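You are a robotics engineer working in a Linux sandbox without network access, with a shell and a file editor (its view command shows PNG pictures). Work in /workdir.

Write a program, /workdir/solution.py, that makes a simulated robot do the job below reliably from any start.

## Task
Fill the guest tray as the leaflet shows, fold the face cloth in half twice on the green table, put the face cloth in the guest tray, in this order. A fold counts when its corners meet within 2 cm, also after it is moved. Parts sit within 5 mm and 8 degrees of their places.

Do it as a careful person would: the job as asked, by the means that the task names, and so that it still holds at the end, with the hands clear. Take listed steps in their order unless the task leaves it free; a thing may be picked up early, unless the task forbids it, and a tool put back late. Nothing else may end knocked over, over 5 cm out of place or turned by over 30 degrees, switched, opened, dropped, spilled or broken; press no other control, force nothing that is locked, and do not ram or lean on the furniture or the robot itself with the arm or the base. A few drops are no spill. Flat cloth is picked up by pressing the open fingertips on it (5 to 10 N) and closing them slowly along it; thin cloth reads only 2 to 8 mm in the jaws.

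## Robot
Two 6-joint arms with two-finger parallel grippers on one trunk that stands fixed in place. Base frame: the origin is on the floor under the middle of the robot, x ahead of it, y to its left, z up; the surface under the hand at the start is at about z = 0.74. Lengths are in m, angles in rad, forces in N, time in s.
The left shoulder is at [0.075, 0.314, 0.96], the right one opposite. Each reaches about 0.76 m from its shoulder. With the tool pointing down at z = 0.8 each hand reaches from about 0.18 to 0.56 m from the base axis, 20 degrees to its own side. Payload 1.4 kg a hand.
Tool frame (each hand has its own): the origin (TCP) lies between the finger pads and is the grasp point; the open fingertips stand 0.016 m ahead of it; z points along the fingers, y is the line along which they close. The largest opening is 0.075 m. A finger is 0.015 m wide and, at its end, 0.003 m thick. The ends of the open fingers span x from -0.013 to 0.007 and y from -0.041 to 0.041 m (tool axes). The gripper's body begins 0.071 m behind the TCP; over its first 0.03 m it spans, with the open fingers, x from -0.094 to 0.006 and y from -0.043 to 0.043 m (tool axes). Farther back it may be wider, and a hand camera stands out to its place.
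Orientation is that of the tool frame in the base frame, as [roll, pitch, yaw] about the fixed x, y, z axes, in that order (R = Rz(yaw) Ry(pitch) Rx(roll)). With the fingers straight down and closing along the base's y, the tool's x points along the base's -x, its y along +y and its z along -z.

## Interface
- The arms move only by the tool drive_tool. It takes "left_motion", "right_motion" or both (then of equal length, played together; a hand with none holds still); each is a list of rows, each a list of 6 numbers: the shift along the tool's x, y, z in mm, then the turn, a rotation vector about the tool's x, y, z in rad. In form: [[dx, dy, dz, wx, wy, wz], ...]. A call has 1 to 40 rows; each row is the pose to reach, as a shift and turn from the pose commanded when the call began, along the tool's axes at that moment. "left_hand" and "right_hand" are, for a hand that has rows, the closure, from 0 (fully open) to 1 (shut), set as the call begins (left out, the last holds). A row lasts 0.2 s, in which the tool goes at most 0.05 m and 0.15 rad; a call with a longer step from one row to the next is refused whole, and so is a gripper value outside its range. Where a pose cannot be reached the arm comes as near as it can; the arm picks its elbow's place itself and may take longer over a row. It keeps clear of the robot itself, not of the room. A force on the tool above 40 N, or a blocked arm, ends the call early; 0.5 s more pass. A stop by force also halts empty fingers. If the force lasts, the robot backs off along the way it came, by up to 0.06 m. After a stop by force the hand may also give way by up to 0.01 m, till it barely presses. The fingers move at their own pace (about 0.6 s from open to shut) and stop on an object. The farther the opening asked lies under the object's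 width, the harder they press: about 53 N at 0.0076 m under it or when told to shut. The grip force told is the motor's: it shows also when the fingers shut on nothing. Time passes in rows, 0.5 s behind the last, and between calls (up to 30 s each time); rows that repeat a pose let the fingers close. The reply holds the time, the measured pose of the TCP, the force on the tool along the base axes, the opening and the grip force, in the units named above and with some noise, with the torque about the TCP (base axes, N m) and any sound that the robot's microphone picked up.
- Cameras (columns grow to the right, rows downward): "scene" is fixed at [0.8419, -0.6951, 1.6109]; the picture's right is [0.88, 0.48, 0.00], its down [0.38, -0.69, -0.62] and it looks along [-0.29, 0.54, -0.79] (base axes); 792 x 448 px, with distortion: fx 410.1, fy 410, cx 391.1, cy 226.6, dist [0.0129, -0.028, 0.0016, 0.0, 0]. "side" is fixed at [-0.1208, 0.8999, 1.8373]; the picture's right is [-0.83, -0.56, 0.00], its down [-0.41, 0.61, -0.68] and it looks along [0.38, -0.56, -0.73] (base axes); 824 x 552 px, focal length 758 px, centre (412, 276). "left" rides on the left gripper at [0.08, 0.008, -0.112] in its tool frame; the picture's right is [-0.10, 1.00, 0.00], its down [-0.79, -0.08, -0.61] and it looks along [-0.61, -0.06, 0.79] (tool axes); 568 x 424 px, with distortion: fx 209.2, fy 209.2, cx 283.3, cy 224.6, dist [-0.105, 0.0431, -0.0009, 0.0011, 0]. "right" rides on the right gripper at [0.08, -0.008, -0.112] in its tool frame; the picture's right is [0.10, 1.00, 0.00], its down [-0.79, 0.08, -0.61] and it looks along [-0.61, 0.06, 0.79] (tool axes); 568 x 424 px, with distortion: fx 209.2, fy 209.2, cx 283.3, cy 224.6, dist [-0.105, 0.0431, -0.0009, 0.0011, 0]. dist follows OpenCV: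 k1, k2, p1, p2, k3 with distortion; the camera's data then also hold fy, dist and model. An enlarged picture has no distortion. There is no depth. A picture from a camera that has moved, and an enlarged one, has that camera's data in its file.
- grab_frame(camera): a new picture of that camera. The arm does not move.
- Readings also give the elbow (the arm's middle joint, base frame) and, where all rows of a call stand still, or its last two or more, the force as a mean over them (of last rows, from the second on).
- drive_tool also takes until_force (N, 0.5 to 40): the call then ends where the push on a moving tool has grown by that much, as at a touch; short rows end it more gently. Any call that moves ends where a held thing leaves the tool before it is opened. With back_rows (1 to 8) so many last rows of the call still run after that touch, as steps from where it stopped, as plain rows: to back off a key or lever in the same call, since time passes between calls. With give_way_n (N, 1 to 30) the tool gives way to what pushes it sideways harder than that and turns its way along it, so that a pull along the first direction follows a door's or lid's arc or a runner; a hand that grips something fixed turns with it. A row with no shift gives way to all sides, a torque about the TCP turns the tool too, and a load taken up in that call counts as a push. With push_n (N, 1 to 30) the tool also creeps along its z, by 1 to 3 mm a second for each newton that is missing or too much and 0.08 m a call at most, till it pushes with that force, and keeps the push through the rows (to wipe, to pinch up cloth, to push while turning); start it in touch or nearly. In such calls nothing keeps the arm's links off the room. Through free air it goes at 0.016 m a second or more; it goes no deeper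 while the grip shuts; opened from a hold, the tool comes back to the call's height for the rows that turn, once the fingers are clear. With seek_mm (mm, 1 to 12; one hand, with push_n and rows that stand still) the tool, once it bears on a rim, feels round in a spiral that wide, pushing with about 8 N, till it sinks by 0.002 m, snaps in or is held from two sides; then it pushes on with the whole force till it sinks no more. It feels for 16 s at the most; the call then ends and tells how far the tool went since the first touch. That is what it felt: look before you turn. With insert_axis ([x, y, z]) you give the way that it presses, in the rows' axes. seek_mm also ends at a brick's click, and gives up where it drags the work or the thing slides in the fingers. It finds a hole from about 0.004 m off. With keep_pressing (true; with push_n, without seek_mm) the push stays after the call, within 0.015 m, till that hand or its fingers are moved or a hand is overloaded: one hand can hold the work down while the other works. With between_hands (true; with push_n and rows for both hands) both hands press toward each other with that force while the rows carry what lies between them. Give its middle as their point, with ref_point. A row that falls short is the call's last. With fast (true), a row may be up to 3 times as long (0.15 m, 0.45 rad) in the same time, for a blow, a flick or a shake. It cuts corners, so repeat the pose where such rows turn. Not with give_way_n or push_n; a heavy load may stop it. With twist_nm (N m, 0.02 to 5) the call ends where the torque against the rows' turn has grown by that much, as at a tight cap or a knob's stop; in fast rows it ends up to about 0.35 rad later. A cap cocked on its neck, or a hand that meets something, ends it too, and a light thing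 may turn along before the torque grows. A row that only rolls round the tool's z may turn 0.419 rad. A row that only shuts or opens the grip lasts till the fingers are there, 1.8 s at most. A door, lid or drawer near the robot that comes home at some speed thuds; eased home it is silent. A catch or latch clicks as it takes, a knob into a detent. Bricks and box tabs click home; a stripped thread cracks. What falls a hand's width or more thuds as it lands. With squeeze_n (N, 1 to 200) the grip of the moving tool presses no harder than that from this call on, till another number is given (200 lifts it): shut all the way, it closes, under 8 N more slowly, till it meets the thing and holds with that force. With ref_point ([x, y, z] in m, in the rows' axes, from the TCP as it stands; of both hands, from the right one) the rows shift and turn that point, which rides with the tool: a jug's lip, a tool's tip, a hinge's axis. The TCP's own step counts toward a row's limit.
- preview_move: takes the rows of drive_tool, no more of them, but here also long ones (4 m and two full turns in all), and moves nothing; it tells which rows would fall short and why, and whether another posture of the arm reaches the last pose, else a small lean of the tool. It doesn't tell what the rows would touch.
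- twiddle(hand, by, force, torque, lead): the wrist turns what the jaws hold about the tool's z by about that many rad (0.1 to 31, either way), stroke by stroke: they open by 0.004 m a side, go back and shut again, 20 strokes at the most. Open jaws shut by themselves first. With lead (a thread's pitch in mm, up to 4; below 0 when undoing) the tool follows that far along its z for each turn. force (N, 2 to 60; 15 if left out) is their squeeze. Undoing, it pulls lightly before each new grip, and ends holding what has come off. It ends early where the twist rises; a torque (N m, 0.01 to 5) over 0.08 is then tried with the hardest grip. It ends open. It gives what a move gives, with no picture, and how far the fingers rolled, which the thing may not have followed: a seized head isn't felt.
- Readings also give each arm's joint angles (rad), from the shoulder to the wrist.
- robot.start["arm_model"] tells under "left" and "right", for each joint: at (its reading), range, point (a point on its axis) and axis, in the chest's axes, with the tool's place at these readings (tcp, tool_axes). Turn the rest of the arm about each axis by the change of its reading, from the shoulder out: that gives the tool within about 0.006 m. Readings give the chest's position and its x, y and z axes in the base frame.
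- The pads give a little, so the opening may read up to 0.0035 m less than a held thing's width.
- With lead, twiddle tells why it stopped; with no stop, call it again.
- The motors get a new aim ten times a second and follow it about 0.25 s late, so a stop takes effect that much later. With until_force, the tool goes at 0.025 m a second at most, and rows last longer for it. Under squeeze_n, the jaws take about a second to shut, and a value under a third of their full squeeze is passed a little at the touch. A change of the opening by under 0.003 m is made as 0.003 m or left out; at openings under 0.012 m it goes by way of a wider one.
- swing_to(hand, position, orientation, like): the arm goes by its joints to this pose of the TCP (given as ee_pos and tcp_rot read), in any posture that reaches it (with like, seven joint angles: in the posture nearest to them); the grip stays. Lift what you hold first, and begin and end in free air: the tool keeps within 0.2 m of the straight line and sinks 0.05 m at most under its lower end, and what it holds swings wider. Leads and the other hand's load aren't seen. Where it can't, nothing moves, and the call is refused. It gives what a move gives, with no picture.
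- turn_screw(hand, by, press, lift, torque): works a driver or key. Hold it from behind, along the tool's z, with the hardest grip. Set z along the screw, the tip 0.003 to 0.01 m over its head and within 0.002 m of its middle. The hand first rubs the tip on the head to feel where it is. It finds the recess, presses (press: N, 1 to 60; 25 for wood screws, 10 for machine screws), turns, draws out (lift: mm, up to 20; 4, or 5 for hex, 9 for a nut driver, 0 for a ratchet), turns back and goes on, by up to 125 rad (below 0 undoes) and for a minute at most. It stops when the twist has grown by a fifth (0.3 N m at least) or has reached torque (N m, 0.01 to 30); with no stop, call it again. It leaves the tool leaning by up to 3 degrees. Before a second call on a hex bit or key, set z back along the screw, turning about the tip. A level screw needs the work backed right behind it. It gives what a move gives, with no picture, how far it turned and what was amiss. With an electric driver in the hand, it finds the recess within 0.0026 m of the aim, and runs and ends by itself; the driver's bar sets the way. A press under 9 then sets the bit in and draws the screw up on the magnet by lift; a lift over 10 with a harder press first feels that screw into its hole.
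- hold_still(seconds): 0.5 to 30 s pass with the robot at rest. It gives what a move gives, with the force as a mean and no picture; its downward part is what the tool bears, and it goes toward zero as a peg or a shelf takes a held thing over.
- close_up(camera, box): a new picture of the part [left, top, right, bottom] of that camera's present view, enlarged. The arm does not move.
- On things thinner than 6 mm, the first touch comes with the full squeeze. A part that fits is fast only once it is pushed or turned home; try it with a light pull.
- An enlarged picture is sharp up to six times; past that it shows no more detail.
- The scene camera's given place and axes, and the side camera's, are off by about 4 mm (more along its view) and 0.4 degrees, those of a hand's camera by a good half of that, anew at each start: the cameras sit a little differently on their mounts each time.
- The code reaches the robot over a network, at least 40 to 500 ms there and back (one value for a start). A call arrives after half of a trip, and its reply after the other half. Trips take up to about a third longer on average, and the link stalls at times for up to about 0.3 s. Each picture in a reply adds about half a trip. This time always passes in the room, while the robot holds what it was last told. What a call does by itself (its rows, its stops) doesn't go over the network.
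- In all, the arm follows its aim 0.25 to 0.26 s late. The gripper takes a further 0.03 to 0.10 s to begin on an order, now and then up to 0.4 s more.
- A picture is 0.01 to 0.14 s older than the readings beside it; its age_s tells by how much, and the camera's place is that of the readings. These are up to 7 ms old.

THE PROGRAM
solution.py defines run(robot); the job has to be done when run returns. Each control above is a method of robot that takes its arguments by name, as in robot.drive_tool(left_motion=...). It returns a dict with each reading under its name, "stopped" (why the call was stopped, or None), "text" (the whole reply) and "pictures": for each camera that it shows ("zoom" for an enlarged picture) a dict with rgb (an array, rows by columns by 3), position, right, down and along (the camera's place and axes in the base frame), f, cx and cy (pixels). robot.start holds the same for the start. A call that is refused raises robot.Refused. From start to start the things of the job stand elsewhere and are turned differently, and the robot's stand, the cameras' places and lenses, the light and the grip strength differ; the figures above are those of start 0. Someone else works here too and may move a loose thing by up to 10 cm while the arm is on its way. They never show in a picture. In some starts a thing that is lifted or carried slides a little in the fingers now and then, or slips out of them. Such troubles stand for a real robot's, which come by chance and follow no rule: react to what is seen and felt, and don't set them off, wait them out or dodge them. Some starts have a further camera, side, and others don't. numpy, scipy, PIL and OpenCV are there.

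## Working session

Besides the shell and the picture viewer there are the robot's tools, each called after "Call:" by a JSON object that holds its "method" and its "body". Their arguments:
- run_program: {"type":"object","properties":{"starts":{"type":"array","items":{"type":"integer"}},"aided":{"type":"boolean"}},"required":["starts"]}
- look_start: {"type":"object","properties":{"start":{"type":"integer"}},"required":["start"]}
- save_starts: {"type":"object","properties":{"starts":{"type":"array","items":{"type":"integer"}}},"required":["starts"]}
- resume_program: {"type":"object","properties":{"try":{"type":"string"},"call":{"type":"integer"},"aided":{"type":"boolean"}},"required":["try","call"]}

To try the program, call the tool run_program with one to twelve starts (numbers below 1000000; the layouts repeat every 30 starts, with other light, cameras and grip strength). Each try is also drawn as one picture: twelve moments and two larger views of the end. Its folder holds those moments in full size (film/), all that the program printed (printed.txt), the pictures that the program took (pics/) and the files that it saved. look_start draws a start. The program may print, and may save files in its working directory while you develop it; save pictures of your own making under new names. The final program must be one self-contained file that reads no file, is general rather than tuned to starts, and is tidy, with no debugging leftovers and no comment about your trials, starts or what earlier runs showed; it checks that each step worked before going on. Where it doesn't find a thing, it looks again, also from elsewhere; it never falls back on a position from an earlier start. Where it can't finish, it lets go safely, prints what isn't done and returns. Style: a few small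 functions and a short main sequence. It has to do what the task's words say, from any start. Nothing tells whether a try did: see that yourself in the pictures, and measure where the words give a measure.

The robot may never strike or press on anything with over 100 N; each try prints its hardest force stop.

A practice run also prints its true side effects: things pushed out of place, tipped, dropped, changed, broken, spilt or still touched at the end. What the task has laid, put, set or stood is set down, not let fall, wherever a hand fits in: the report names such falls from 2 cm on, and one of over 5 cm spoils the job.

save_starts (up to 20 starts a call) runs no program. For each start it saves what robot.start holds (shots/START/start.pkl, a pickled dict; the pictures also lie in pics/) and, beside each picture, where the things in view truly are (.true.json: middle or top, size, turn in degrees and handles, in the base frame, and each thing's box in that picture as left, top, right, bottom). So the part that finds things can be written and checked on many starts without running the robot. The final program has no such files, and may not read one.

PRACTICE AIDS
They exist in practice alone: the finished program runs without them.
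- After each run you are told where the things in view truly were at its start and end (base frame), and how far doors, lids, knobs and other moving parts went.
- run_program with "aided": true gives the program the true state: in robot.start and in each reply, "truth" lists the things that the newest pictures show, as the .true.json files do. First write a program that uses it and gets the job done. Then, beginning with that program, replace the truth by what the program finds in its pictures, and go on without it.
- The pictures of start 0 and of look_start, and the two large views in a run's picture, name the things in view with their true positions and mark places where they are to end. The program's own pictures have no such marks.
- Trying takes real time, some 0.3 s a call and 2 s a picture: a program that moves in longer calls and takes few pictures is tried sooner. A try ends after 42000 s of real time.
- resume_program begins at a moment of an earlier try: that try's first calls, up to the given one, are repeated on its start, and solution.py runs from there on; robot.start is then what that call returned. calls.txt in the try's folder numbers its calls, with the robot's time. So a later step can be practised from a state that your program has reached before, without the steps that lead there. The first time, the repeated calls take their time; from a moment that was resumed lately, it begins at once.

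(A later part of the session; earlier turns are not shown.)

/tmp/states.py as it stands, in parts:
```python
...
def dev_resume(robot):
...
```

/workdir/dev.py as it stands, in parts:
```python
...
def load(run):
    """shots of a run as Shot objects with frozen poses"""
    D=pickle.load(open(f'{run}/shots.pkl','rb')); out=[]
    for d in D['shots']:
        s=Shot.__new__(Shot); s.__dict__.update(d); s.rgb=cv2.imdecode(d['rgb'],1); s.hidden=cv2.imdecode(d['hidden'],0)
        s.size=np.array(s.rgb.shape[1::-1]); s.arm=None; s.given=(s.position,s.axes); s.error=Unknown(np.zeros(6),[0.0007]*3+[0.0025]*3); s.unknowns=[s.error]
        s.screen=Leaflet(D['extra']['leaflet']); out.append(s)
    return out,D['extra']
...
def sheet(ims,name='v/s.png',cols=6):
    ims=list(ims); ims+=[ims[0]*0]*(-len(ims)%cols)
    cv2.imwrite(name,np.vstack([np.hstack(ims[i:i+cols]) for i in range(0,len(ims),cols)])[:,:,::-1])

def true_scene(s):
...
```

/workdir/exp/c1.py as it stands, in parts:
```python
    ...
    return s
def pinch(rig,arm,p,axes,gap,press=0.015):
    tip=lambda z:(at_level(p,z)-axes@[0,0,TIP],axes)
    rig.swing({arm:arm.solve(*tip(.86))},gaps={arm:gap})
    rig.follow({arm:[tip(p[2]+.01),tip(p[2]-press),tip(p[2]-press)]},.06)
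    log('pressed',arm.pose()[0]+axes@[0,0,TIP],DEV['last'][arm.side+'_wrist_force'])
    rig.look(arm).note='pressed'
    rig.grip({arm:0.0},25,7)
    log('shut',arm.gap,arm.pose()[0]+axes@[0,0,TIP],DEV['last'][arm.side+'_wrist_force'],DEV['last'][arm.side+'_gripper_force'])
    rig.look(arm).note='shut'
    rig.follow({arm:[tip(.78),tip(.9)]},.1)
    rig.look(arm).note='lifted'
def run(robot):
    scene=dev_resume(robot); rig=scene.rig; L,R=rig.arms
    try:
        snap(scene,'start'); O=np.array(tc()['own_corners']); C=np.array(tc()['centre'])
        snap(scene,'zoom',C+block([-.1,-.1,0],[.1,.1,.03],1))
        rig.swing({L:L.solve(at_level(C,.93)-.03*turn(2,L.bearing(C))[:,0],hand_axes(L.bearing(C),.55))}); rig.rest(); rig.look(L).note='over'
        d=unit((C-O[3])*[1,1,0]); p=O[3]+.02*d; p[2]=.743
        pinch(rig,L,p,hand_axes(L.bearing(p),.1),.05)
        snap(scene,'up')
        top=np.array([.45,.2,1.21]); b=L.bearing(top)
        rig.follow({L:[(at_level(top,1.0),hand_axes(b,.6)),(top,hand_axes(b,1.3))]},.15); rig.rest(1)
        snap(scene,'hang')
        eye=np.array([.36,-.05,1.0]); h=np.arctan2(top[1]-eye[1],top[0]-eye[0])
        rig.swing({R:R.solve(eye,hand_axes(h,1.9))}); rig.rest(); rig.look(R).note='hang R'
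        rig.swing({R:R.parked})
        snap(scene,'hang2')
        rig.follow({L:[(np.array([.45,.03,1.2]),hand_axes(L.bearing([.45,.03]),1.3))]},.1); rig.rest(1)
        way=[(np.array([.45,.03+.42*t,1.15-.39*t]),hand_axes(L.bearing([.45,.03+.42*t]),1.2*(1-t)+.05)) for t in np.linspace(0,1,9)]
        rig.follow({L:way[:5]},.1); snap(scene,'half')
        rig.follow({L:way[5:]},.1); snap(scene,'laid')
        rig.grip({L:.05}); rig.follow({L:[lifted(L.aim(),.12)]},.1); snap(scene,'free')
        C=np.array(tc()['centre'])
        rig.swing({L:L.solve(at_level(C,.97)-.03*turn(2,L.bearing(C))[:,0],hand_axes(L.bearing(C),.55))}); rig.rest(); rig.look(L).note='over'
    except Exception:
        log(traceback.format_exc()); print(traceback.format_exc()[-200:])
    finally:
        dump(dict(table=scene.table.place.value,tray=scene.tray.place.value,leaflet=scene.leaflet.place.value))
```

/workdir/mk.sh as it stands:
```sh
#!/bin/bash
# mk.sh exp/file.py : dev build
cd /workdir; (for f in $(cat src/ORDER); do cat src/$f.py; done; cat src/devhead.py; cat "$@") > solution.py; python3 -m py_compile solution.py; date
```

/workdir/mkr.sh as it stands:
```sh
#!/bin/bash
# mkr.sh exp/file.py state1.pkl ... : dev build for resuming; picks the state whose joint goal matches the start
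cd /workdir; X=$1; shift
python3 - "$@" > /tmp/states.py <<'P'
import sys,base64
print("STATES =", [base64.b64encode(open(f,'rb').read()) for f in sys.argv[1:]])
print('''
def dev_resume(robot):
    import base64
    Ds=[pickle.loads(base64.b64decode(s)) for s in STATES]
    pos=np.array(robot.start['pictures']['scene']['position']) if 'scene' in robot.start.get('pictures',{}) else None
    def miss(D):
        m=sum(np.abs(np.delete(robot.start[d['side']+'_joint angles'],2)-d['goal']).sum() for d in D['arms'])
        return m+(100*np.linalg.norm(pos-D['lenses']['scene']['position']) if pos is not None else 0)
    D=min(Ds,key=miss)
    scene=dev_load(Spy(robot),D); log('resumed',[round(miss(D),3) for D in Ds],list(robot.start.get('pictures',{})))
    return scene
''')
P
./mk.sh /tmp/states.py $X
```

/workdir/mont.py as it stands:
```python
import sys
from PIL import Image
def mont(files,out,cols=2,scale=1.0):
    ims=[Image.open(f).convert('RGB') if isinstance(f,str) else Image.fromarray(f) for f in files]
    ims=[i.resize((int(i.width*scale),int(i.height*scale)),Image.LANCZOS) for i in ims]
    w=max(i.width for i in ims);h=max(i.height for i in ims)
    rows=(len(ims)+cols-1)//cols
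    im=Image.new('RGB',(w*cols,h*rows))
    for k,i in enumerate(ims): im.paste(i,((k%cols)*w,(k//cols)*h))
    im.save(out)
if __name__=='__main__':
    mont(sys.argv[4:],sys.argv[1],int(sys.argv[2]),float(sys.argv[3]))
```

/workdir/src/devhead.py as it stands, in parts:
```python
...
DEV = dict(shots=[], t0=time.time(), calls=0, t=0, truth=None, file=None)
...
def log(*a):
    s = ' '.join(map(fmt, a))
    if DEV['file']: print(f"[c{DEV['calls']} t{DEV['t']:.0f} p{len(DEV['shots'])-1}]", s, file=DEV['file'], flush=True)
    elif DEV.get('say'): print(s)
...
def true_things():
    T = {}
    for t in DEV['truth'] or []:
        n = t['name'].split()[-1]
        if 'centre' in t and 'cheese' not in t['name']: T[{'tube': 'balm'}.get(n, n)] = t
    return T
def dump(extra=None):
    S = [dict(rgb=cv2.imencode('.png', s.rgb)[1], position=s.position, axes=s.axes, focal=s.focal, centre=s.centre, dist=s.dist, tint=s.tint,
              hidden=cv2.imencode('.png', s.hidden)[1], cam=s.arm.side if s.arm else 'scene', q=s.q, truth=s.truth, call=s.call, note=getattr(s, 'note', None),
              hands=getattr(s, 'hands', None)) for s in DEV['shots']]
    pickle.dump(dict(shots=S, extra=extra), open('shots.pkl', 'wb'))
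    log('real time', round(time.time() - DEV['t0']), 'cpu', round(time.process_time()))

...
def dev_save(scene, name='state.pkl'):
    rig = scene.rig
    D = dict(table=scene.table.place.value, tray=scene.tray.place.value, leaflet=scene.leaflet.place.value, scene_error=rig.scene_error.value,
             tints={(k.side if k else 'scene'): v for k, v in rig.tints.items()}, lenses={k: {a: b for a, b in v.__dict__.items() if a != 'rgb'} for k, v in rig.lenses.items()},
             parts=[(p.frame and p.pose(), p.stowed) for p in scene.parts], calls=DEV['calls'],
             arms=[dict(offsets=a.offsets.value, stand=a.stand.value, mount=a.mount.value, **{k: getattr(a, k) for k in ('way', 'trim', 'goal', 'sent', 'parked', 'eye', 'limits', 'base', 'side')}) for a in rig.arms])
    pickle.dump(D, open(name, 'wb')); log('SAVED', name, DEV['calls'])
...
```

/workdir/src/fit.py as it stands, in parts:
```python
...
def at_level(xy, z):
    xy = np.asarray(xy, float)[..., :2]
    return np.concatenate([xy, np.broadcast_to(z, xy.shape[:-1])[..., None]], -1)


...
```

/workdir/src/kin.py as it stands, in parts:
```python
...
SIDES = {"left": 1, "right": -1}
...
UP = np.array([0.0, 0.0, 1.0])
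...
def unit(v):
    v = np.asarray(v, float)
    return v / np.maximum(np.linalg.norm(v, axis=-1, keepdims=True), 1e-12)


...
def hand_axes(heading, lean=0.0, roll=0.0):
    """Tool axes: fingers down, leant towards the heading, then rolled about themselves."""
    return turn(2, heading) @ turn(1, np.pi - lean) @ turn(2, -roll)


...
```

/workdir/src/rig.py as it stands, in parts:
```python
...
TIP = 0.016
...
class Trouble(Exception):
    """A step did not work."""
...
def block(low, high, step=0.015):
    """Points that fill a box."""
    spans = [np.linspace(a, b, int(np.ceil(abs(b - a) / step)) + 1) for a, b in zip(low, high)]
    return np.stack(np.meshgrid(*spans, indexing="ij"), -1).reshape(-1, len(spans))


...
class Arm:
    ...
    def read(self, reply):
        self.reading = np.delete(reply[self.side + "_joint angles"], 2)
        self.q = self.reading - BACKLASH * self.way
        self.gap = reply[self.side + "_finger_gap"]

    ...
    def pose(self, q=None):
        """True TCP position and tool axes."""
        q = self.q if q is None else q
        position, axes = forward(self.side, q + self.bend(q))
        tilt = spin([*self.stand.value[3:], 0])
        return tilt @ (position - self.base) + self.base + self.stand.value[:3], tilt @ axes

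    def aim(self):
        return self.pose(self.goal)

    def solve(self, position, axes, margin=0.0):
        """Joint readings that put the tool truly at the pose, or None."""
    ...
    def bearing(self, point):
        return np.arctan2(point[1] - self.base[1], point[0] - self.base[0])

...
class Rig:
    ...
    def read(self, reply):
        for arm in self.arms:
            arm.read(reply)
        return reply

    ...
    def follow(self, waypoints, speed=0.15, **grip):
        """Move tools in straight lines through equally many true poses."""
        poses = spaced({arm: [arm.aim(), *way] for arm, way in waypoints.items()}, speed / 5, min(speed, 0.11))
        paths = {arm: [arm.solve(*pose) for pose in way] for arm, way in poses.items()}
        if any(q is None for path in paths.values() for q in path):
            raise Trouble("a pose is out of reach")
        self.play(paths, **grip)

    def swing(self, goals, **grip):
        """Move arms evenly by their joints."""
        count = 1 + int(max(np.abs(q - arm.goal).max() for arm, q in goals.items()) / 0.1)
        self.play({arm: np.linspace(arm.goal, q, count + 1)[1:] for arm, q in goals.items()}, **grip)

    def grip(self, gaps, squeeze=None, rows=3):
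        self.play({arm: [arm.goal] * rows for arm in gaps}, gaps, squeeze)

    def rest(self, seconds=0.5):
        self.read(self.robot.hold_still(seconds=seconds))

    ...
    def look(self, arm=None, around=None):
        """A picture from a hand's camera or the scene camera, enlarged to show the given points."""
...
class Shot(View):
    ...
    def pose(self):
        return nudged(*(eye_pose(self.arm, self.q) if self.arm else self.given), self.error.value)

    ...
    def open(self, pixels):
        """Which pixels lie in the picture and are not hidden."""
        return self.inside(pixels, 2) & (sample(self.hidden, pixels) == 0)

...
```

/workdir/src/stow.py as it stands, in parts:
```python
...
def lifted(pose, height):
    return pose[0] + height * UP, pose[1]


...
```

```bash
cd /workdir; cat runs/012_start0/log.txt | cut -c1-400; python3 - <<'E'
exec(open('dev.py').read())
S,X=load('runs/012_start0')
sheet([cv2.resize(s.rgb,(568,400)) for s in S[1:]],cols=2)
E
```

```text
[c183 t0 p-1] resumed [0.058] []
[c184 t0 p0] start [[[0.505, 0.058, 0.743], [0.509, -0.043, 0.747], [0.458, 0.081, 0.798], [0.541, 0.178, 0.743]], 0.24, 0.804] [[[0.2575, 0.3578, 1.0577], 0.0384], [[0.255, -0.3629, 1.0638], 0.0264]] None
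[c185 t0 p1] zoom [[[0.505, 0.058, 0.743], [0.509, -0.043, 0.747], [0.458, 0.081, 0.798], [0.541, 0.178, 0.743]], 0.24, 0.804] [[[0.2575, 0.3578, 1.0577], 0.0384], [[0.255, -0.3629, 1.0638], 0.0264]] None
[c190 t345 p2] pressed [0.5307, 0.1622, 0.7437] [0.3, -0.2, 8.1]
[c192 t349 p3] shut 0.0059 [0.5315, 0.1584, 0.7434] [-1.2, 0.5, 8.4] 23.9
[c193 t349 p4] Traceback (most recent call last):
  File "solution.py", line 1529, in run
    pinch(rig,L,p,hand_axes(L.bearing(p),.1),.05)
    ~~~~~^^^^^^^^^^^^^^^^^^^^^^^^^^^^^^^^^^^^^^^^
  File "solution.py", line 1520, in pinch
    rig.follow({arm:[tip(.78),tip(.9)]},.1)
    ~~~~~~~~~~^^^^^^^^^^^^^^^^^^^^^^^^^^^^^
  File "solution.py", line 347, in follow
    raise Trouble("a pose is out of reach")
<run_path>.Trouble: a pose is out of reach

[c193 t349 p4] real time 321 cpu 1
```

View /workdir/v/s.png

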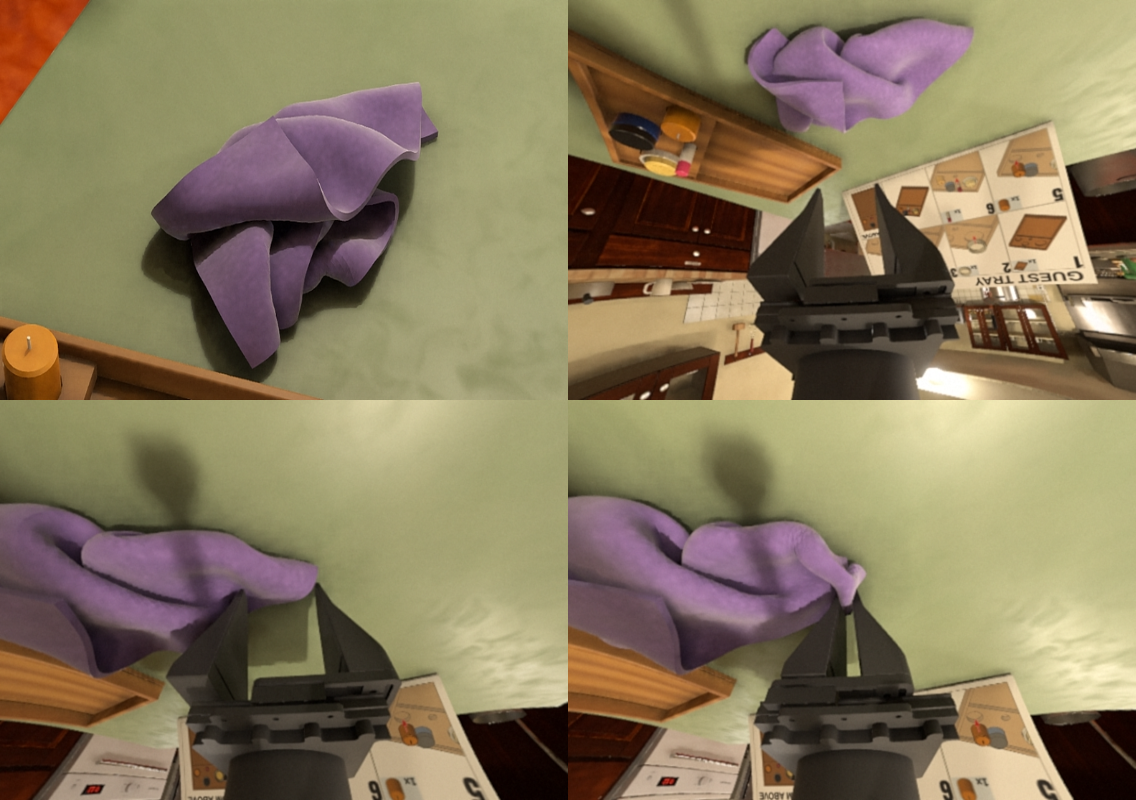

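```bash
cd /workdir && python3 - <<'E'
s=open('exp/c1.py').read()
s=s.replace("def pinch(","""def easy(arm,p,lean=0.0,roll=0.0):
    p=np.array(p,float)
    for l in np.arange(lean,2,.03):
        ax=hand_axes(arm.bearing(p),l,roll)
        if arm.solve(p,ax,.12) is not None: return p,ax
    raise Trouble('no lean')
def pinch(""")
s=s.replace("[tip(.78),tip(.9)]","[tip(.78),easy(arm,tip(.9)[0])]")
s=s.replace("[(at_level(top,1.0),hand_axes(b,.6)),(top,hand_axes(b,1.3))]","[easy(L,at_level(top,z)) for z in (1.0,1.05,1.1,1.15,1.21)]")
s=s.replace("[(np.array([.45,.03,1.2]),hand_axes(L.bearing([.45,.03]),1.3))]","[easy(L,[.45,.03,1.2])]")
s=s.replace("way=[(np.array([.45,.03+.42*t,1.15-.39*t]),hand_axes(L.bearing([.45,.03+.42*t]),1.2*(1-t)+.05)) for t in np.linspace(0,1,9)]","way=[easy(L,[.45,.03+.42*t,1.15-.385*t]) for t in np.linspace(0,1,9)]")
open('exp/c1.py','w').write(s)
exec(open('dev.py').read())
sc=true_scene(0); L,R=sc.rig.arms
exec(s)
for p in [(.45,.2,z) for z in (.76,.8,.9,1.0,1.1,1.21,1.3)]+[(.35,.1,z) for z in (.76,.9,1.0,1.1,1.21,1.3)]:
    ax=easy(L,p)[1]; print(p,np.arccos(-ax[2,2]).round(2))
eye=np.array([.36,-.05,1.0]); top=[.45,.2]; h=np.arctan2(top[1]-eye[1],top[0]-eye[0]); print(R.solve(eye,hand_axes(h,1.9)), R.limits.T)
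E
./mkr.sh exp/c1.py runs/011_start0/state.pkl
```

```text
(0.45, 0.2, 0.76) 0.0
(0.45, 0.2, 0.8) 0.0
(0.45, 0.2, 0.9) 0.0
(0.45, 0.2, 1.0) 0.18
(0.45, 0.2, 1.1) 0.48
(0.45, 0.2, 1.21) 0.84
(0.45, 0.2, 1.3) 1.17
(0.35, 0.1, 0.76) 0.0
(0.35, 0.1, 0.9) 0.0
(0.35, 0.1, 1.0) 0.12
(0.35, 0.1, 1.1) 0.45
(0.35, 0.1, 1.21) 0.81
(0.35, 0.1, 1.3) 1.11
None [[-2.5531 -1.5059  0.3602 -1.5059  0.0649 -2.0295]
 [ 2.9894  2.0295  3.0243  1.5059  3.0767  2.0295]]
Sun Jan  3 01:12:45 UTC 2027
```

```bash
cd /workdir && sed -i 's/eye=np.array(\[.36,-.05,1.0\])/eye=np.array([.38,-.1,1.12])/; s/hand_axes(h,1.9)/hand_axes(h,1.2)/' exp/c1.py && python3 - <<'E'
exec(open('dev.py').read())
sc=true_scene(0); L,R=sc.rig.arms
eye=np.array([.38,-.1,1.12]); top=[.45,.2]; h=np.arctan2(top[1]-eye[1],top[0]-eye[0]); print(R.solve(eye,hand_axes(h,1.2)))
E
./mkr.sh exp/c1.py runs/011_start0/state.pkl
```

```text
[ 0.2175 -0.1011  1.7245  0.6701  0.5653 -0.6432]
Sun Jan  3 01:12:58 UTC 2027
```

Call:
{"method": "resume_program", "body": {"try": "011_start0", "call": 183, "aided": true}}

```text
start 0: the program ran to its end; ended at 390 s after 33 calls; force stops 0; side effects: none; picture: runs/013_start0/film.png
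truly, at the start (base frame, m): guest tray middle [0.494, -0.181, 0.753], turned 104.0 degrees; round soap dish middle [0.315, 0.438, 0.751], turned 122.0 degrees; round honey soap middle [0.547, 0.342, 0.754], turned -68.0 degrees; hand salve pot middle [0.645, 0.225, 0.761], turned -125.0 degrees; votive candle middle [0.38, 0.326, 0.765], turned -129.0 degrees; lip balm tube middle [0.373, 0.241, 0.773], turned -109.0 degrees; face cloth middle [0.483, 0.064, 0.763], its own corners [[0.505, 0.058, 0.743], [0.509, -0.043, 0.747], [0.458, 0.081, 0.798], [0.541, 0.178, 0.743]], 24% lying open; green table top [0.61, 0.05, 0.74], turned -90.0 degrees; guest tray top [0.545, -0.169, 0.746], turned 104.0 degrees
truly, at the end (base frame, m): guest tray middle [0.494, -0.181, 0.753], turned 104.0 degrees; round soap dish middle [0.412, -0.264, 0.757], turned -18.0 degrees; round honey soap middle [0.413, -0.264, 0.766], turned -157.0 degrees; hand salve pot middle [0.368, -0.19, 0.767], turned -153.0 degrees; votive candle middle [0.397, -0.129, 0.771], turned 158.0 degrees; lip balm tube middle [0.425, -0.19, 0.779], turned 177.0 degrees; face cloth middle [0.436, 0.299, 0.752], its own corners [[0.417, 0.259, 0.743], [0.429, 0.123, 0.748], [0.594, 0.308, 0.743], [0.431, 0.493, 0.743]], 55% lying open; green table top [0.61, 0.05, 0.74], turned -90.0 degrees; guest tray top [0.545, -0.169, 0.746], turned 104.0 degrees
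```

```bash
cd /workdir; cat runs/013_start0/log.txt | cut -c1-300 | tail -n +5; python3 - <<'E'
exec(open('dev.py').read())
S,X=load('runs/013_start0')
sheet([cv2.resize(s.rgb,(600,380)) for s in S[5:]],cols=3)
E
```

```text
[c192 t349 p3] shut 0.0047 [0.5303, 0.1545, 0.7435] [4.1, -2.0, 11.0] 24.6
[c196 t352 p6] up [[[0.511, 0.065, 0.743], [0.51, -0.021, 0.773], [0.543, 0.052, 0.816], [0.539, 0.162, 0.892]], 0.2, 0.916] [[[0.5319, 0.1596, 0.9118], 0.0043], [[0.2545, -0.3632, 1.0637], 0.0264]] None
[c199 t358 p7] hang [[[0.47, 0.244, 0.941], [0.492, 0.152, 0.844], [0.476, 0.289, 1.036], [0.468, 0.213, 1.182]], 0.13, 1.213] [[[0.4507, 0.2016, 1.2079], 0.0037], [[0.2545, -0.3632, 1.0637], 0.0264]] None
[c204 t370 p9] hang2 [[[0.47, 0.245, 0.941], [0.492, 0.148, 0.844], [0.491, 0.285, 1.033], [0.468, 0.213, 1.182]], 0.13, 1.213] [[[0.4507, 0.2016, 1.2079], 0.0037], [[0.2571, -0.3633, 1.0666], 0.0264]] None
[c208 t378 p10] half [[[0.416, 0.243, 0.745], [0.469, 0.067, 0.745], [0.527, 0.227, 0.747], [0.441, 0.264, 0.934]], 0.24, 0.965] [[[0.4495, 0.2393, 0.957], 0.0034], [[0.2556, -0.3642, 1.0663], 0.0264]] None
[c210 t382 p11] laid [[[0.417, 0.259, 0.743], [0.429, 0.123, 0.748], [0.594, 0.308, 0.743], [0.432, 0.467, 0.743]], 0.53, 0.783] [[[0.4492, 0.4527, 0.7663], 0.0034], [[0.2556, -0.3642, 1.0663], 0.0264]] None
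[c213 t386 p12] free [[[0.417, 0.259, 0.743], [0.429, 0.123, 0.748], [0.594, 0.308, 0.743], [0.431, 0.493, 0.743]], 0.55, 0.783] [[[0.4525, 0.4536, 0.8852], 0.0502], [[0.2556, -0.3642, 1.0663], 0.0264]] None
[c216 t390 p13] real time 130 cpu 1
```

View /workdir/v/s.png

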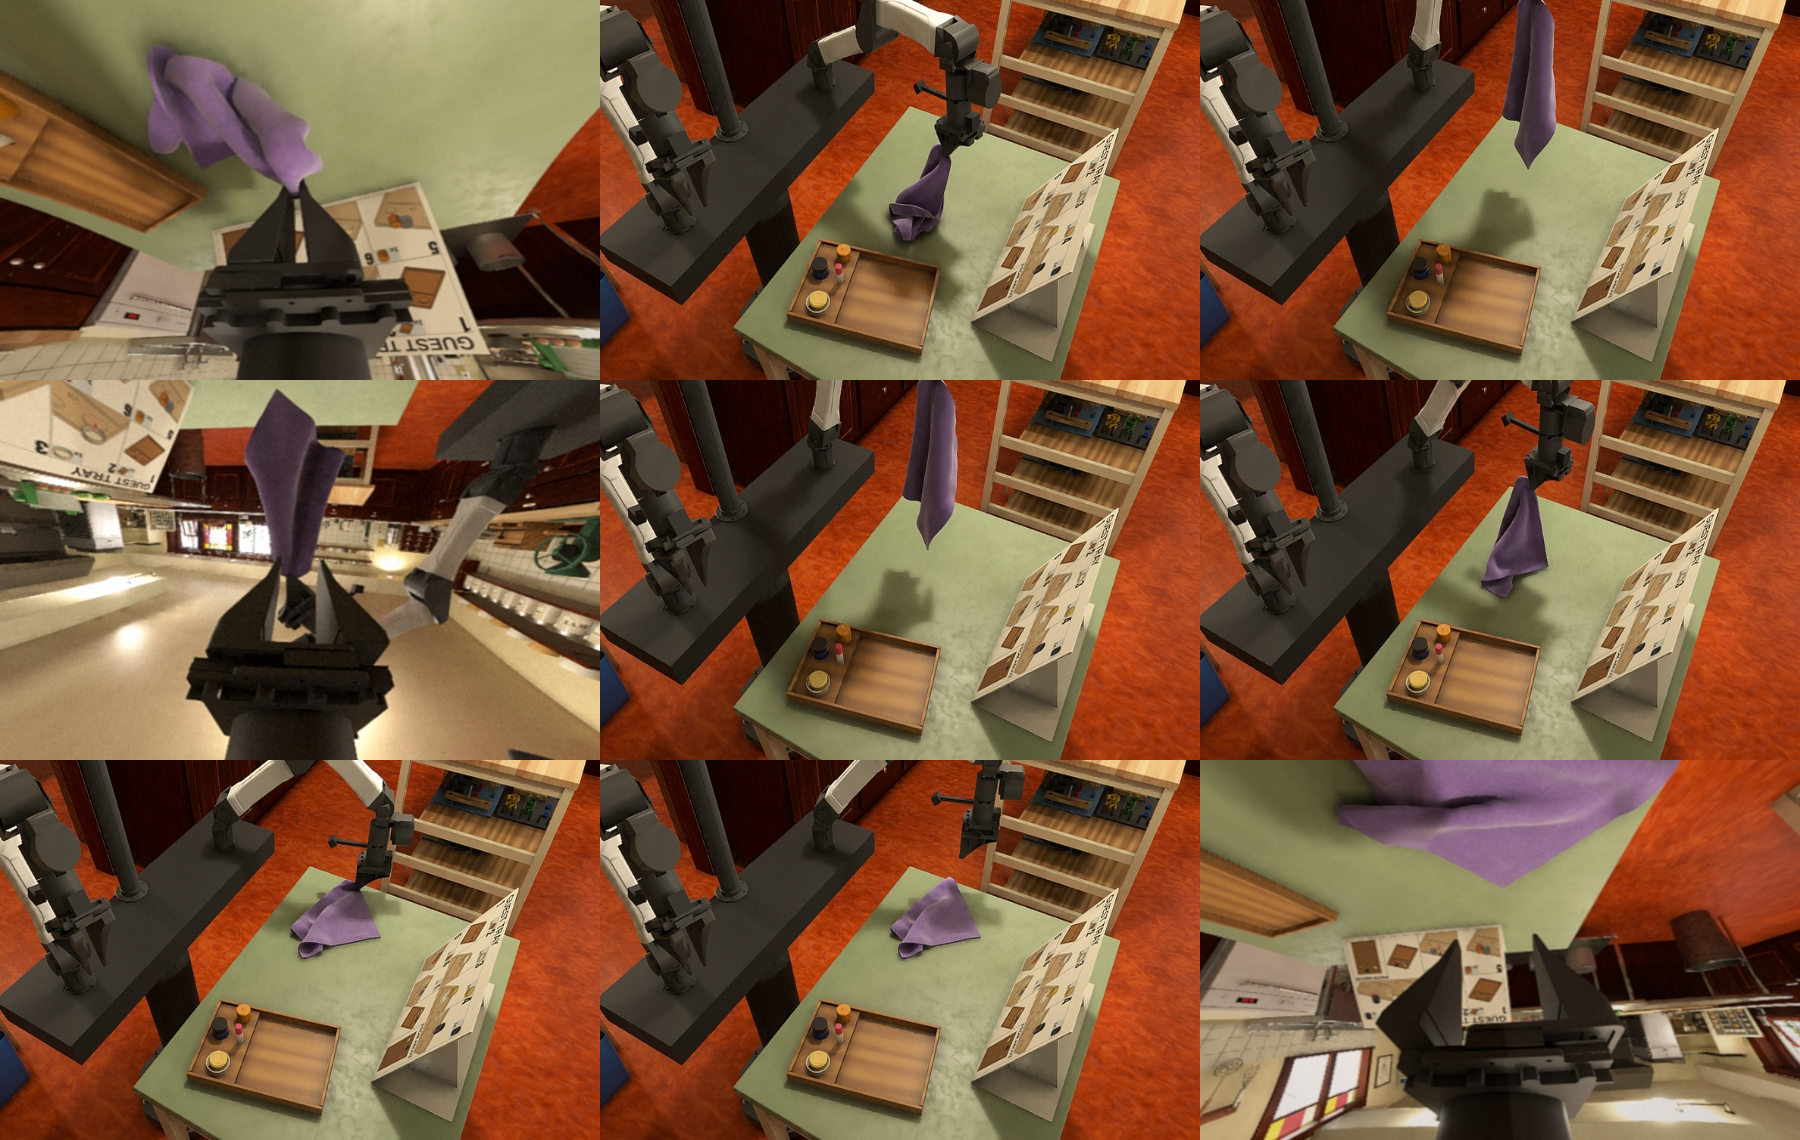

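```bash
cd /workdir
cat > exp/cl.py <<'E'
def tc():
    return true_things().get('cloth')
def snap(scene,note,around=None):
    s=scene.rig.look(None,around if around is not None else block((.25,-.05,.74),(.65,.45,1.1),1)); s.note=note
    c=tc(); log(note,c and ((np.array(c['own_corners'])*1000-[0,0,740]).round().astype(int).tolist(),c['lies_open'],c['top_z']),[ (a.pose()[0].round(3),a.gap) for a in scene.rig.arms])
    return s
def zoom(scene,note,r=.2):
    return snap(scene,note,at_level(tc()['centre'],.75)+block([-r*.8,-r*.8,0],[r*.8,r*.8,.01],1))
def own(): return np.array(tc()['own_corners'])
def easy(arm,p,roll=0.0,lean=0.0):
    p=np.array(p,float)
    for l in np.arange(lean,2,.02):
        ax=hand_axes(arm.bearing(p),l,roll)
        if arm.solve(p-ax@[0,0,TIP],ax,.12) is not None: return p-ax@[0,0,TIP],ax
    raise Trouble('no lean')
def roll_for(arm,p,d):
    "closing axis along d"
    a=np.arctan2(d[1],d[0])-np.pi/2-arm.bearing(p)
    return (a+np.pi/2)%np.pi-np.pi/2
def pinch(rig,plan,gap,press=0.015,squeeze=25):
    rig.swing({a:a.solve(*easy(a,at_level(p,.85),r)) for a,(p,r) in plan.items()},gaps={a:gap for a in plan})
    rig.follow({a:[easy(a,at_level(p,z),r) for z in (.79,.755,.743-press,.743-press)] for a,(p,r) in plan.items()},.07)
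    for a in plan: log('pressed',a.pose()[0]+a.pose()[1]@[0,0,TIP],DEV['last'][a.side+'_wrist_force'])
    rig.grip({a:0.0 for a in plan},squeeze,7)
    for a in plan: log('shut',a.gap,a.pose()[0]+a.pose()[1]@[0,0,TIP],DEV['last'][a.side+'_wrist_force'])
def top(scene,C=None,z=1.0):
    rig=scene.rig; L=rig.left; C=np.array(tc()['centre']) if C is None else C
    rig.swing({L:L.solve(*easy(L,at_level(C,z),0,-.2))},gaps={L:.075}); rig.rest(); rig.look(L).note='top'
def guarded(robot,f):
    scene=dev_resume(robot)
    try: f(scene,scene.rig,*scene.rig.arms)
    except Exception:
        log(traceback.format_exc()); print(traceback.format_exc()[-200:])
    finally:
        dump(dict(table=scene.table.place.value,tray=scene.tray.place.value,leaflet=scene.leaflet.place.value))
def run(robot): guarded(robot,main)
E
cat > exp/c2.py <<'E'
def main(scene,rig,L,R):
    snap(scene,'start'); O=own(); C=np.array(tc()['centre'])
    d=unit((C-O[3])*[1,1,0]); p=O[3]+.012*d; r=roll_for(L,p,d)
    pinch(rig,{L:(p,r)},.045)
    rig.follow({L:[easy(L,at_level(p,z),r) for z in (.78,.9,1.0,1.1,1.17)]+[easy(L,[.55,.5,1.16])]},.15); rig.rest(1)
    snap(scene,'hang')
    way=[easy(L,[.55-.17*t,.5-.52*t,1.14-.385*t]) for t in np.linspace(0,1,9)]
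    rig.follow({L:way},.1)
    rig.grip({L:.05}); rig.follow({L:[easy(L,L.aim()[0]+.1*UP)]},.1); top(scene,np.array([.47,.15,0])); zoom(scene,'kite')
    O=own(); C=np.array(tc()['centre']); k=max((0,2),key=lambda k:np.linalg.norm(O[k]-C))
    plan={}
    for a,i in ((R,3),(L,k)):
        d=unit((C-O[i])*[1,1,0]); p=O[i]+.012*d; plan[a]=(p,roll_for(a,p,d))
    pinch(rig,plan,.045)
    rig.follow({a:[easy(a,at_level(p,z),r) for z in (.78,.9,1.0,1.07)] for a,(p,r) in plan.items()},.12); rig.rest(); snap(scene,'both')
    for w in (.23,.25,.27):
        rig.follow({a:[easy(a,[.6,.16+SIDES[a.side]*w/2,1.07],0,.6)]*2 for a in plan},.1); rig.rest(); log([DEV['last'][a.side+'_wrist_force'] for a in plan]); snap(scene,'wide')
    rig.follow({a:[easy(a,[x,.16+SIDES[a.side]*.255/2,z]) for x,z in ((.68,1.05),(.6,.99),(.5,.91),(.4,.83),(.3,.76))] for a in plan},.08); snap(scene,'laid')
    rig.grip({L:.04,R:.04}); rig.follow({a:[easy(a,a.aim()[0]+.1*UP)] for a in plan},.1)
    rig.swing({R:R.parked}); top(scene); rig.swing({L:L.parked}); zoom(scene,'flat'); dev_save(scene)
E
./mkr.sh "exp/cl.py exp/c2.py" runs/011_start0/state.pkl
```

```text
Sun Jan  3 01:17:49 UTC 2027
```

Call:
{"method": "resume_program", "body": {"try": "011_start0", "call": 183, "aided": true}}

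```text
start 0: the program ran to its end; ended at 419 s after 39 calls; force stops 0; side effects: none; picture: runs/014_start0/film.png
truly, at the start (base frame, m): guest tray middle [0.494, -0.181, 0.753], turned 104.0 degrees; round soap dish middle [0.315, 0.438, 0.751], turned 122.0 degrees; round honey soap middle [0.547, 0.342, 0.754], turned -68.0 degrees; hand salve pot middle [0.645, 0.225, 0.761], turned -125.0 degrees; votive candle middle [0.38, 0.326, 0.765], turned -129.0 degrees; lip balm tube middle [0.373, 0.241, 0.773], turned -109.0 degrees; face cloth middle [0.483, 0.064, 0.763], its own corners [[0.505, 0.058, 0.743], [0.509, -0.043, 0.747], [0.458, 0.081, 0.798], [0.541, 0.178, 0.743]], 24% lying open; green table top [0.61, 0.05, 0.74], turned -90.0 degrees; guest tray top [0.545, -0.169, 0.746], turned 104.0 degrees
truly, at the end (base frame, m): guest tray middle [0.494, -0.181, 0.753], turned 104.0 degrees; round soap dish middle [0.412, -0.264, 0.757], turned -18.0 degrees; round honey soap middle [0.413, -0.264, 0.766], turned -157.0 degrees; hand salve pot middle [0.368, -0.19, 0.767], turned -153.0 degrees; votive candle middle [0.397, -0.129, 0.771], turned 158.0 degrees; lip balm tube middle [0.425, -0.19, 0.779], turned 177.0 degrees; face cloth middle [0.354, 0.204, 0.75], its own corners [[0.29, 0.301, 0.749], [0.451, 0.322, 0.745], [0.509, 0.143, 0.743], [0.248, 0.037, 0.733]], 56% lying open; green table top [0.61, 0.05, 0.74], turned -90.0 degrees; guest tray top [0.545, -0.169, 0.746], turned 104.0 degrees
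```

```bash
cd /workdir; cat runs/014_start0/log.txt | cut -c1-250 | tail -n +3; python3 - <<'E'
exec(open('dev.py').read())
S,X=load('runs/014_start0')
sheet([cv2.resize(s.rgb,(520,320)) for s in S[1:5]+S[6:]],cols=3)
E
```

```text
[c186 t341 p0] pressed [0.5386, 0.1666, 0.7469] [-6.2, 2.3, 5.5]
[c187 t345 p0] shut 0.0031 [0.5374, 0.1636, 0.7462] [-3.7, -0.2, 7.6]
[c190 t353 p1] hang [[[562, 435, 125], [592, 532, 58], [499, 442, 256], [513, 536, 380]], 0.14, 1.167] [[[0.537, 0.496, 1.167], 0.0028], [[0.254, -0.363, 1.064], 0.0264]]
[c197 t369 p3] kite [[[379, 195, 20], [501, 315, 5], [479, 100, 3], [303, -7, 5]], 0.62, 0.774] [[[0.466, 0.154, 1.019], 0.0747], [[0.254, -0.363, 1.064], 0.0264]]
[c199 t378 p3] pressed [0.309, -0.0005, 0.7428] [-2.7, -1.7, 10.8]
[c199 t378 p3] pressed [0.3839, 0.1865, 0.7452] [-1.1, 2.4, 12.9]
[c200 t382 p3] shut 0.0031 [0.3218, 0.0134, 0.7423] [-0.1, -0.8, 10.4]
[c200 t382 p3] shut 0.0077 [0.3954, 0.1753, 0.7453] [-3.2, 0.2, 12.8]
[c203 t388 p4] both [[[377, 183, 336], [412, 280, 263], [434, 137, 132], [315, -5, 346]], 0.29, 1.108] [[[0.377, 0.187, 1.088], 0.0071], [[0.309, -0.003, 1.089], 0.0028]]
[c205 t394 p4] [[-5.4, -2.6, -2.3], [0.7, -1.0, 0.4]]
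[c206 t394 p5] wide [[[600, 267, 332], [664, 331, 292], [689, 227, 140], [586, 47, 332]], 0.2, 1.121] [[[0.594, 0.268, 1.085], 0.0062], [[0.584, 0.045, 1.077], 0.0028]]
[c208 t396 p5] [[-5.9, -0.9, -3.0], [2.8, -2.5, -0.1]]
[c209 t396 p6] wide [[[597, 267, 322], [653, 343, 286], [669, 223, 126], [583, 45, 334]], 0.2, 1.112] [[[0.591, 0.269, 1.077], 0.0062], [[0.582, 0.042, 1.08], 0.0028]]
[c211 t398 p6] [[5.1, 6.2, 3.3], [-0.3, -2.5, -0.3]]
[c212 t398 p7] wide [[[594, 282, 334], [646, 358, 297], [651, 217, 147], [585, 31, 338]], 0.21, 1.124] [[[0.588, 0.283, 1.087], 0.0062], [[0.583, 0.029, 1.084], 0.0028]]
[c214 t407 p8] laid [[[296, 279, 24], [444, 324, 5], [511, 148, 3], [299, 39, 29]], 0.49, 0.79] [[[0.295, 0.28, 0.775], 0.0062], [[0.298, 0.039, 0.772], 0.0028]]
[c222 t419 p10] flat [[[290, 301, 9], [451, 322, 5], [509, 143, 3], [248, 37, -7]], 0.56, 0.777] [[[0.255, 0.358, 1.059], 0.075], [[0.255, -0.364, 1.066], 0.0397]]
[c222 t419 p10] SAVED state.pkl 222
[c222 t419 p10] real time 215 cpu 2
```

View /workdir/v/s.png

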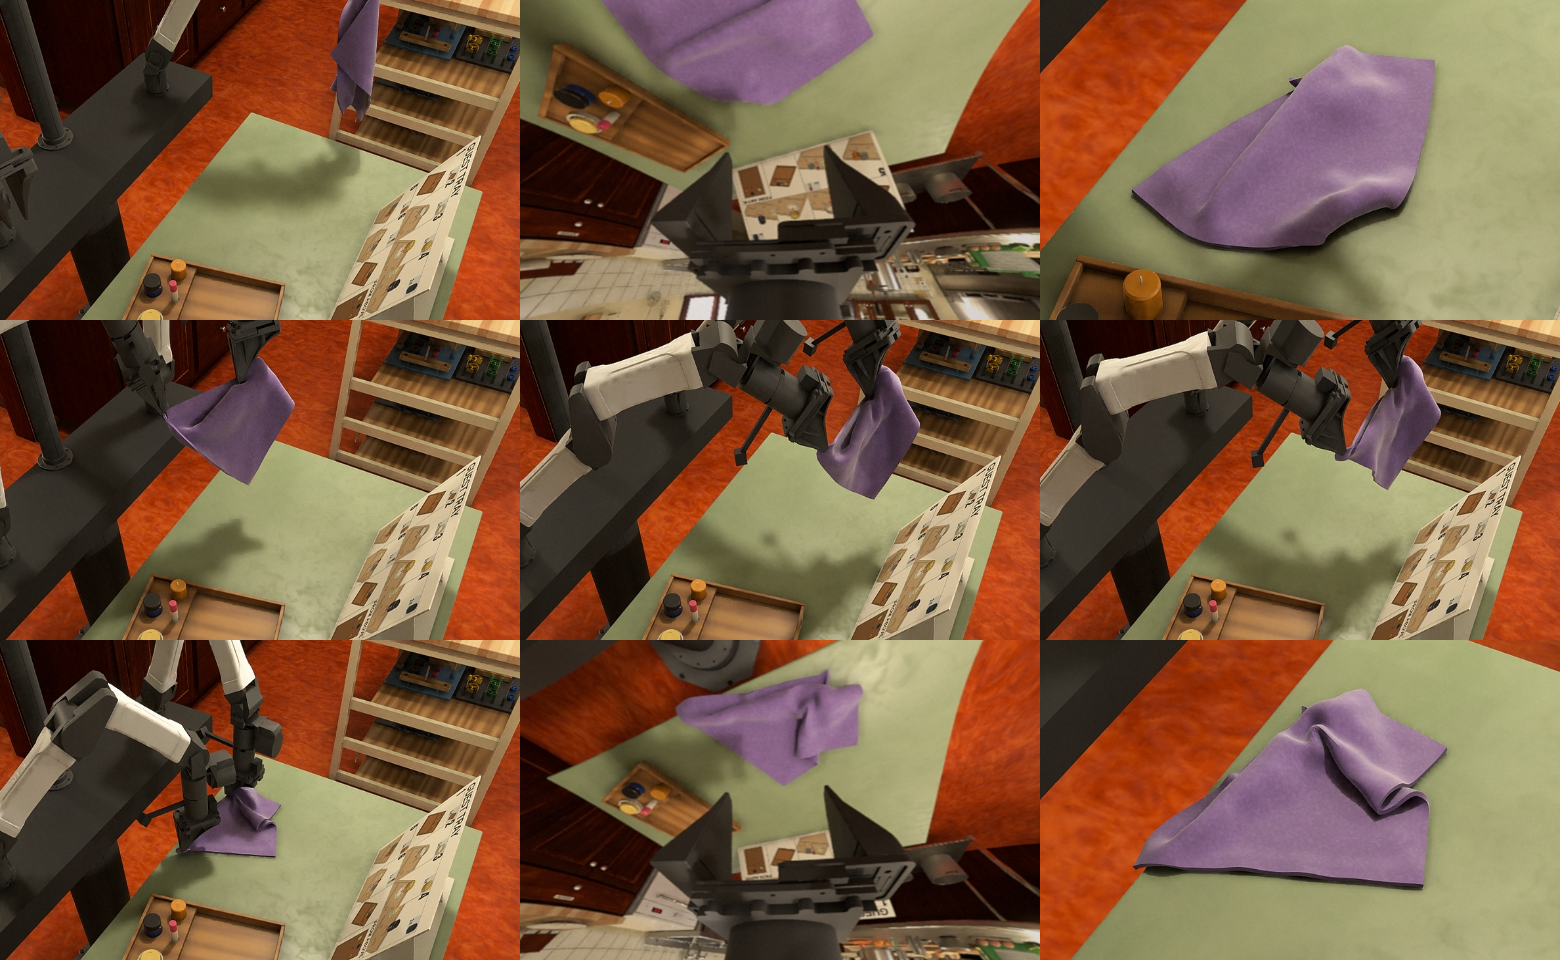

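```bash
cd /workdir && cat > exp/c3.py <<'E'
def main(scene,rig,L,R):
    snap(scene,'start'); O=own()
    plan={}
    for a,p,d in ((R,np.array([.275,.058,0]),[.1,1]),(L,O[2]+.012*unit([-1,.45,0]),[-1,.45])):
        plan[a]=(p,roll_for(a,p,d))
    pinch(rig,plan,.045)
    rig.follow({a:[easy(a,at_level(p,z),r) for z in (.78,.9,1.0,1.07)] for a,(p,r) in plan.items()},.12); rig.rest(); snap(scene,'both')
    ends={a:np.array([.62,.16+SIDES[a.side]*.12,1.07]) for a in plan}
    rolls={L:roll_for(L,ends[L],[1,-.3]),R:roll_for(R,ends[R],[1,.3])}
    log('rolls',[plan[a][1] for a in (L,R)],rolls[L],rolls[R])
    rig.follow({a:[easy(a,ends[a],0,.5)]*2 for a in plan},.1); rig.rest(); snap(scene,'wide')
    rig.follow({a:[easy(a,[x,.16+SIDES[a.side]*.25/2,z]) for x,z in ((.69,1.05),(.62,.99),(.53,.91))] for a in plan},.08); snap(scene,'half')
    rig.follow({a:[easy(a,[x,.16+SIDES[a.side]*.25/2,z]) for x,z in ((.44,.83),(.37,.76),(.345,.75))] for a in plan},.08); snap(scene,'laid')
    rig.grip({L:.03,R:.03}); rig.follow({a:[lifted(a.aim(),.04)] for a in plan},.1);  rig.follow({a:[easy(a,a.aim()[0]+.1*UP)] for a in plan},.1)
    rig.swing({R:R.parked,L:L.parked}); zoom(scene,'flat'); dev_save(scene)
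E
./mkr.sh "exp/cl.py exp/c3.py" runs/014_start0/state.pkl; tail -2 runs/014_start0/calls.txt
```

```text
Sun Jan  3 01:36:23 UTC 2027
221 419.2 s drive_tool
222 419.4 s close_up
```

Call:
{"method": "resume_program", "body": {"try": "014_start0", "call": 222, "aided": true}}

```text
start 0: the program ran to its end; ended at 460 s after 19 calls; force stops 0; side effects: none; picture: runs/015_start0/film.png
truly, at the start (base frame, m): guest tray middle [0.494, -0.181, 0.753], turned 104.0 degrees; round soap dish middle [0.315, 0.438, 0.751], turned 122.0 degrees; round honey soap middle [0.547, 0.342, 0.754], turned -68.0 degrees; hand salve pot middle [0.645, 0.225, 0.761], turned -125.0 degrees; votive candle middle [0.38, 0.326, 0.765], turned -129.0 degrees; lip balm tube middle [0.373, 0.241, 0.773], turned -109.0 degrees; face cloth middle [0.483, 0.064, 0.763], its own corners [[0.505, 0.058, 0.743], [0.509, -0.043, 0.747], [0.458, 0.081, 0.798], [0.541, 0.178, 0.743]], 24% lying open; green table top [0.61, 0.05, 0.74], turned -90.0 degrees; guest tray top [0.545, -0.169, 0.746], turned 104.0 degrees
truly, at the end (base frame, m): guest tray middle [0.494, -0.181, 0.753], turned 104.0 degrees; round soap dish middle [0.412, -0.264, 0.757], turned -18.0 degrees; round honey soap middle [0.413, -0.264, 0.766], turned -157.0 degrees; hand salve pot middle [0.368, -0.19, 0.767], turned -153.0 degrees; votive candle middle [0.397, -0.129, 0.771], turned 158.0 degrees; lip balm tube middle [0.425, -0.19, 0.779], turned 177.0 degrees; face cloth middle [0.458, 0.145, 0.744], its own corners [[0.583, -0.013, 0.743], [0.613, 0.283, 0.743], [0.321, 0.293, 0.75], [0.353, 0.013, 0.757]], 94% lying open; green table top [0.61, 0.05, 0.74], turned -90.0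 degrees; guest tray top [0.545, -0.169, 0.746], turned 104.0 degrees
```

```bash
cd /workdir; cat runs/015_start0/log.txt | cut -c1-250 | tail -n +3; python3 - <<'E'
exec(open('dev.py').read())
S,X=load('runs/015_start0')
sheet([cv2.resize(s.rgb,(520,320)) for s in S[1:]],cols=3)
E
```

```text
[c225 t426 p0] pressed [0.2697, 0.0588, 0.7429] [0.0, -1.5, 8.7]
[c225 t426 p0] pressed [0.496, 0.1493, 0.7416] [0.3, 2.2, 11.0]
[c226 t430 p0] shut 0.005 [0.2695, 0.0687, 0.7429] [-1.0, -0.4, 8.6]
[c226 t430 p0] shut 0.0037 [0.4917, 0.1498, 0.7414] [0.3, 1.0, 8.3]
[c229 t436 p1] both [[[249, 50, 82], [498, 187, 75], [497, 144, 335], [265, 54, 312]], 0.14, 1.093] [[[0.489, 0.148, 1.09], 0.0034], [[0.273, 0.056, 1.091], 0.0047]]
[c229 t436 p1] rolls [1.4821, -1.1296] 1.315 1.3166
[c232 t441 p2] wide [[[622, 23, 83], [634, 285, 81], [620, 265, 327], [626, 43, 301]], 0.17, 1.095] [[[0.609, 0.268, 1.083], 0.0028], [[0.601, 0.043, 1.074], 0.0047]]
[c234 t447 p3] half [[[622, 25, 3], [655, 300, 3], [529, 272, 170], [526, 31, 139]], 0.47, 0.926] [[[0.527, 0.276, 0.925], 0.0028], [[0.519, 0.039, 0.918], 0.0047]]
[c236 t451 p4] laid [[[583, -13, 3], [613, 283, 3], [345, 275, 8], [354, 21, 8]], 0.87, 0.763] [[[0.342, 0.277, 0.764], 0.0028], [[0.343, 0.042, 0.767], 0.0047]]
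[c241 t459 p5] flat [[[583, -13, 3], [613, 283, 3], [321, 293, 10], [353, 13, 17]], 0.94, 0.764] [[[0.257, 0.357, 1.06], 0.0298], [[0.252, -0.362, 1.065], 0.0298]]
[c241 t459 p5] SAVED state.pkl 241
[c241 t459 p5] real time 361 cpu 1
```

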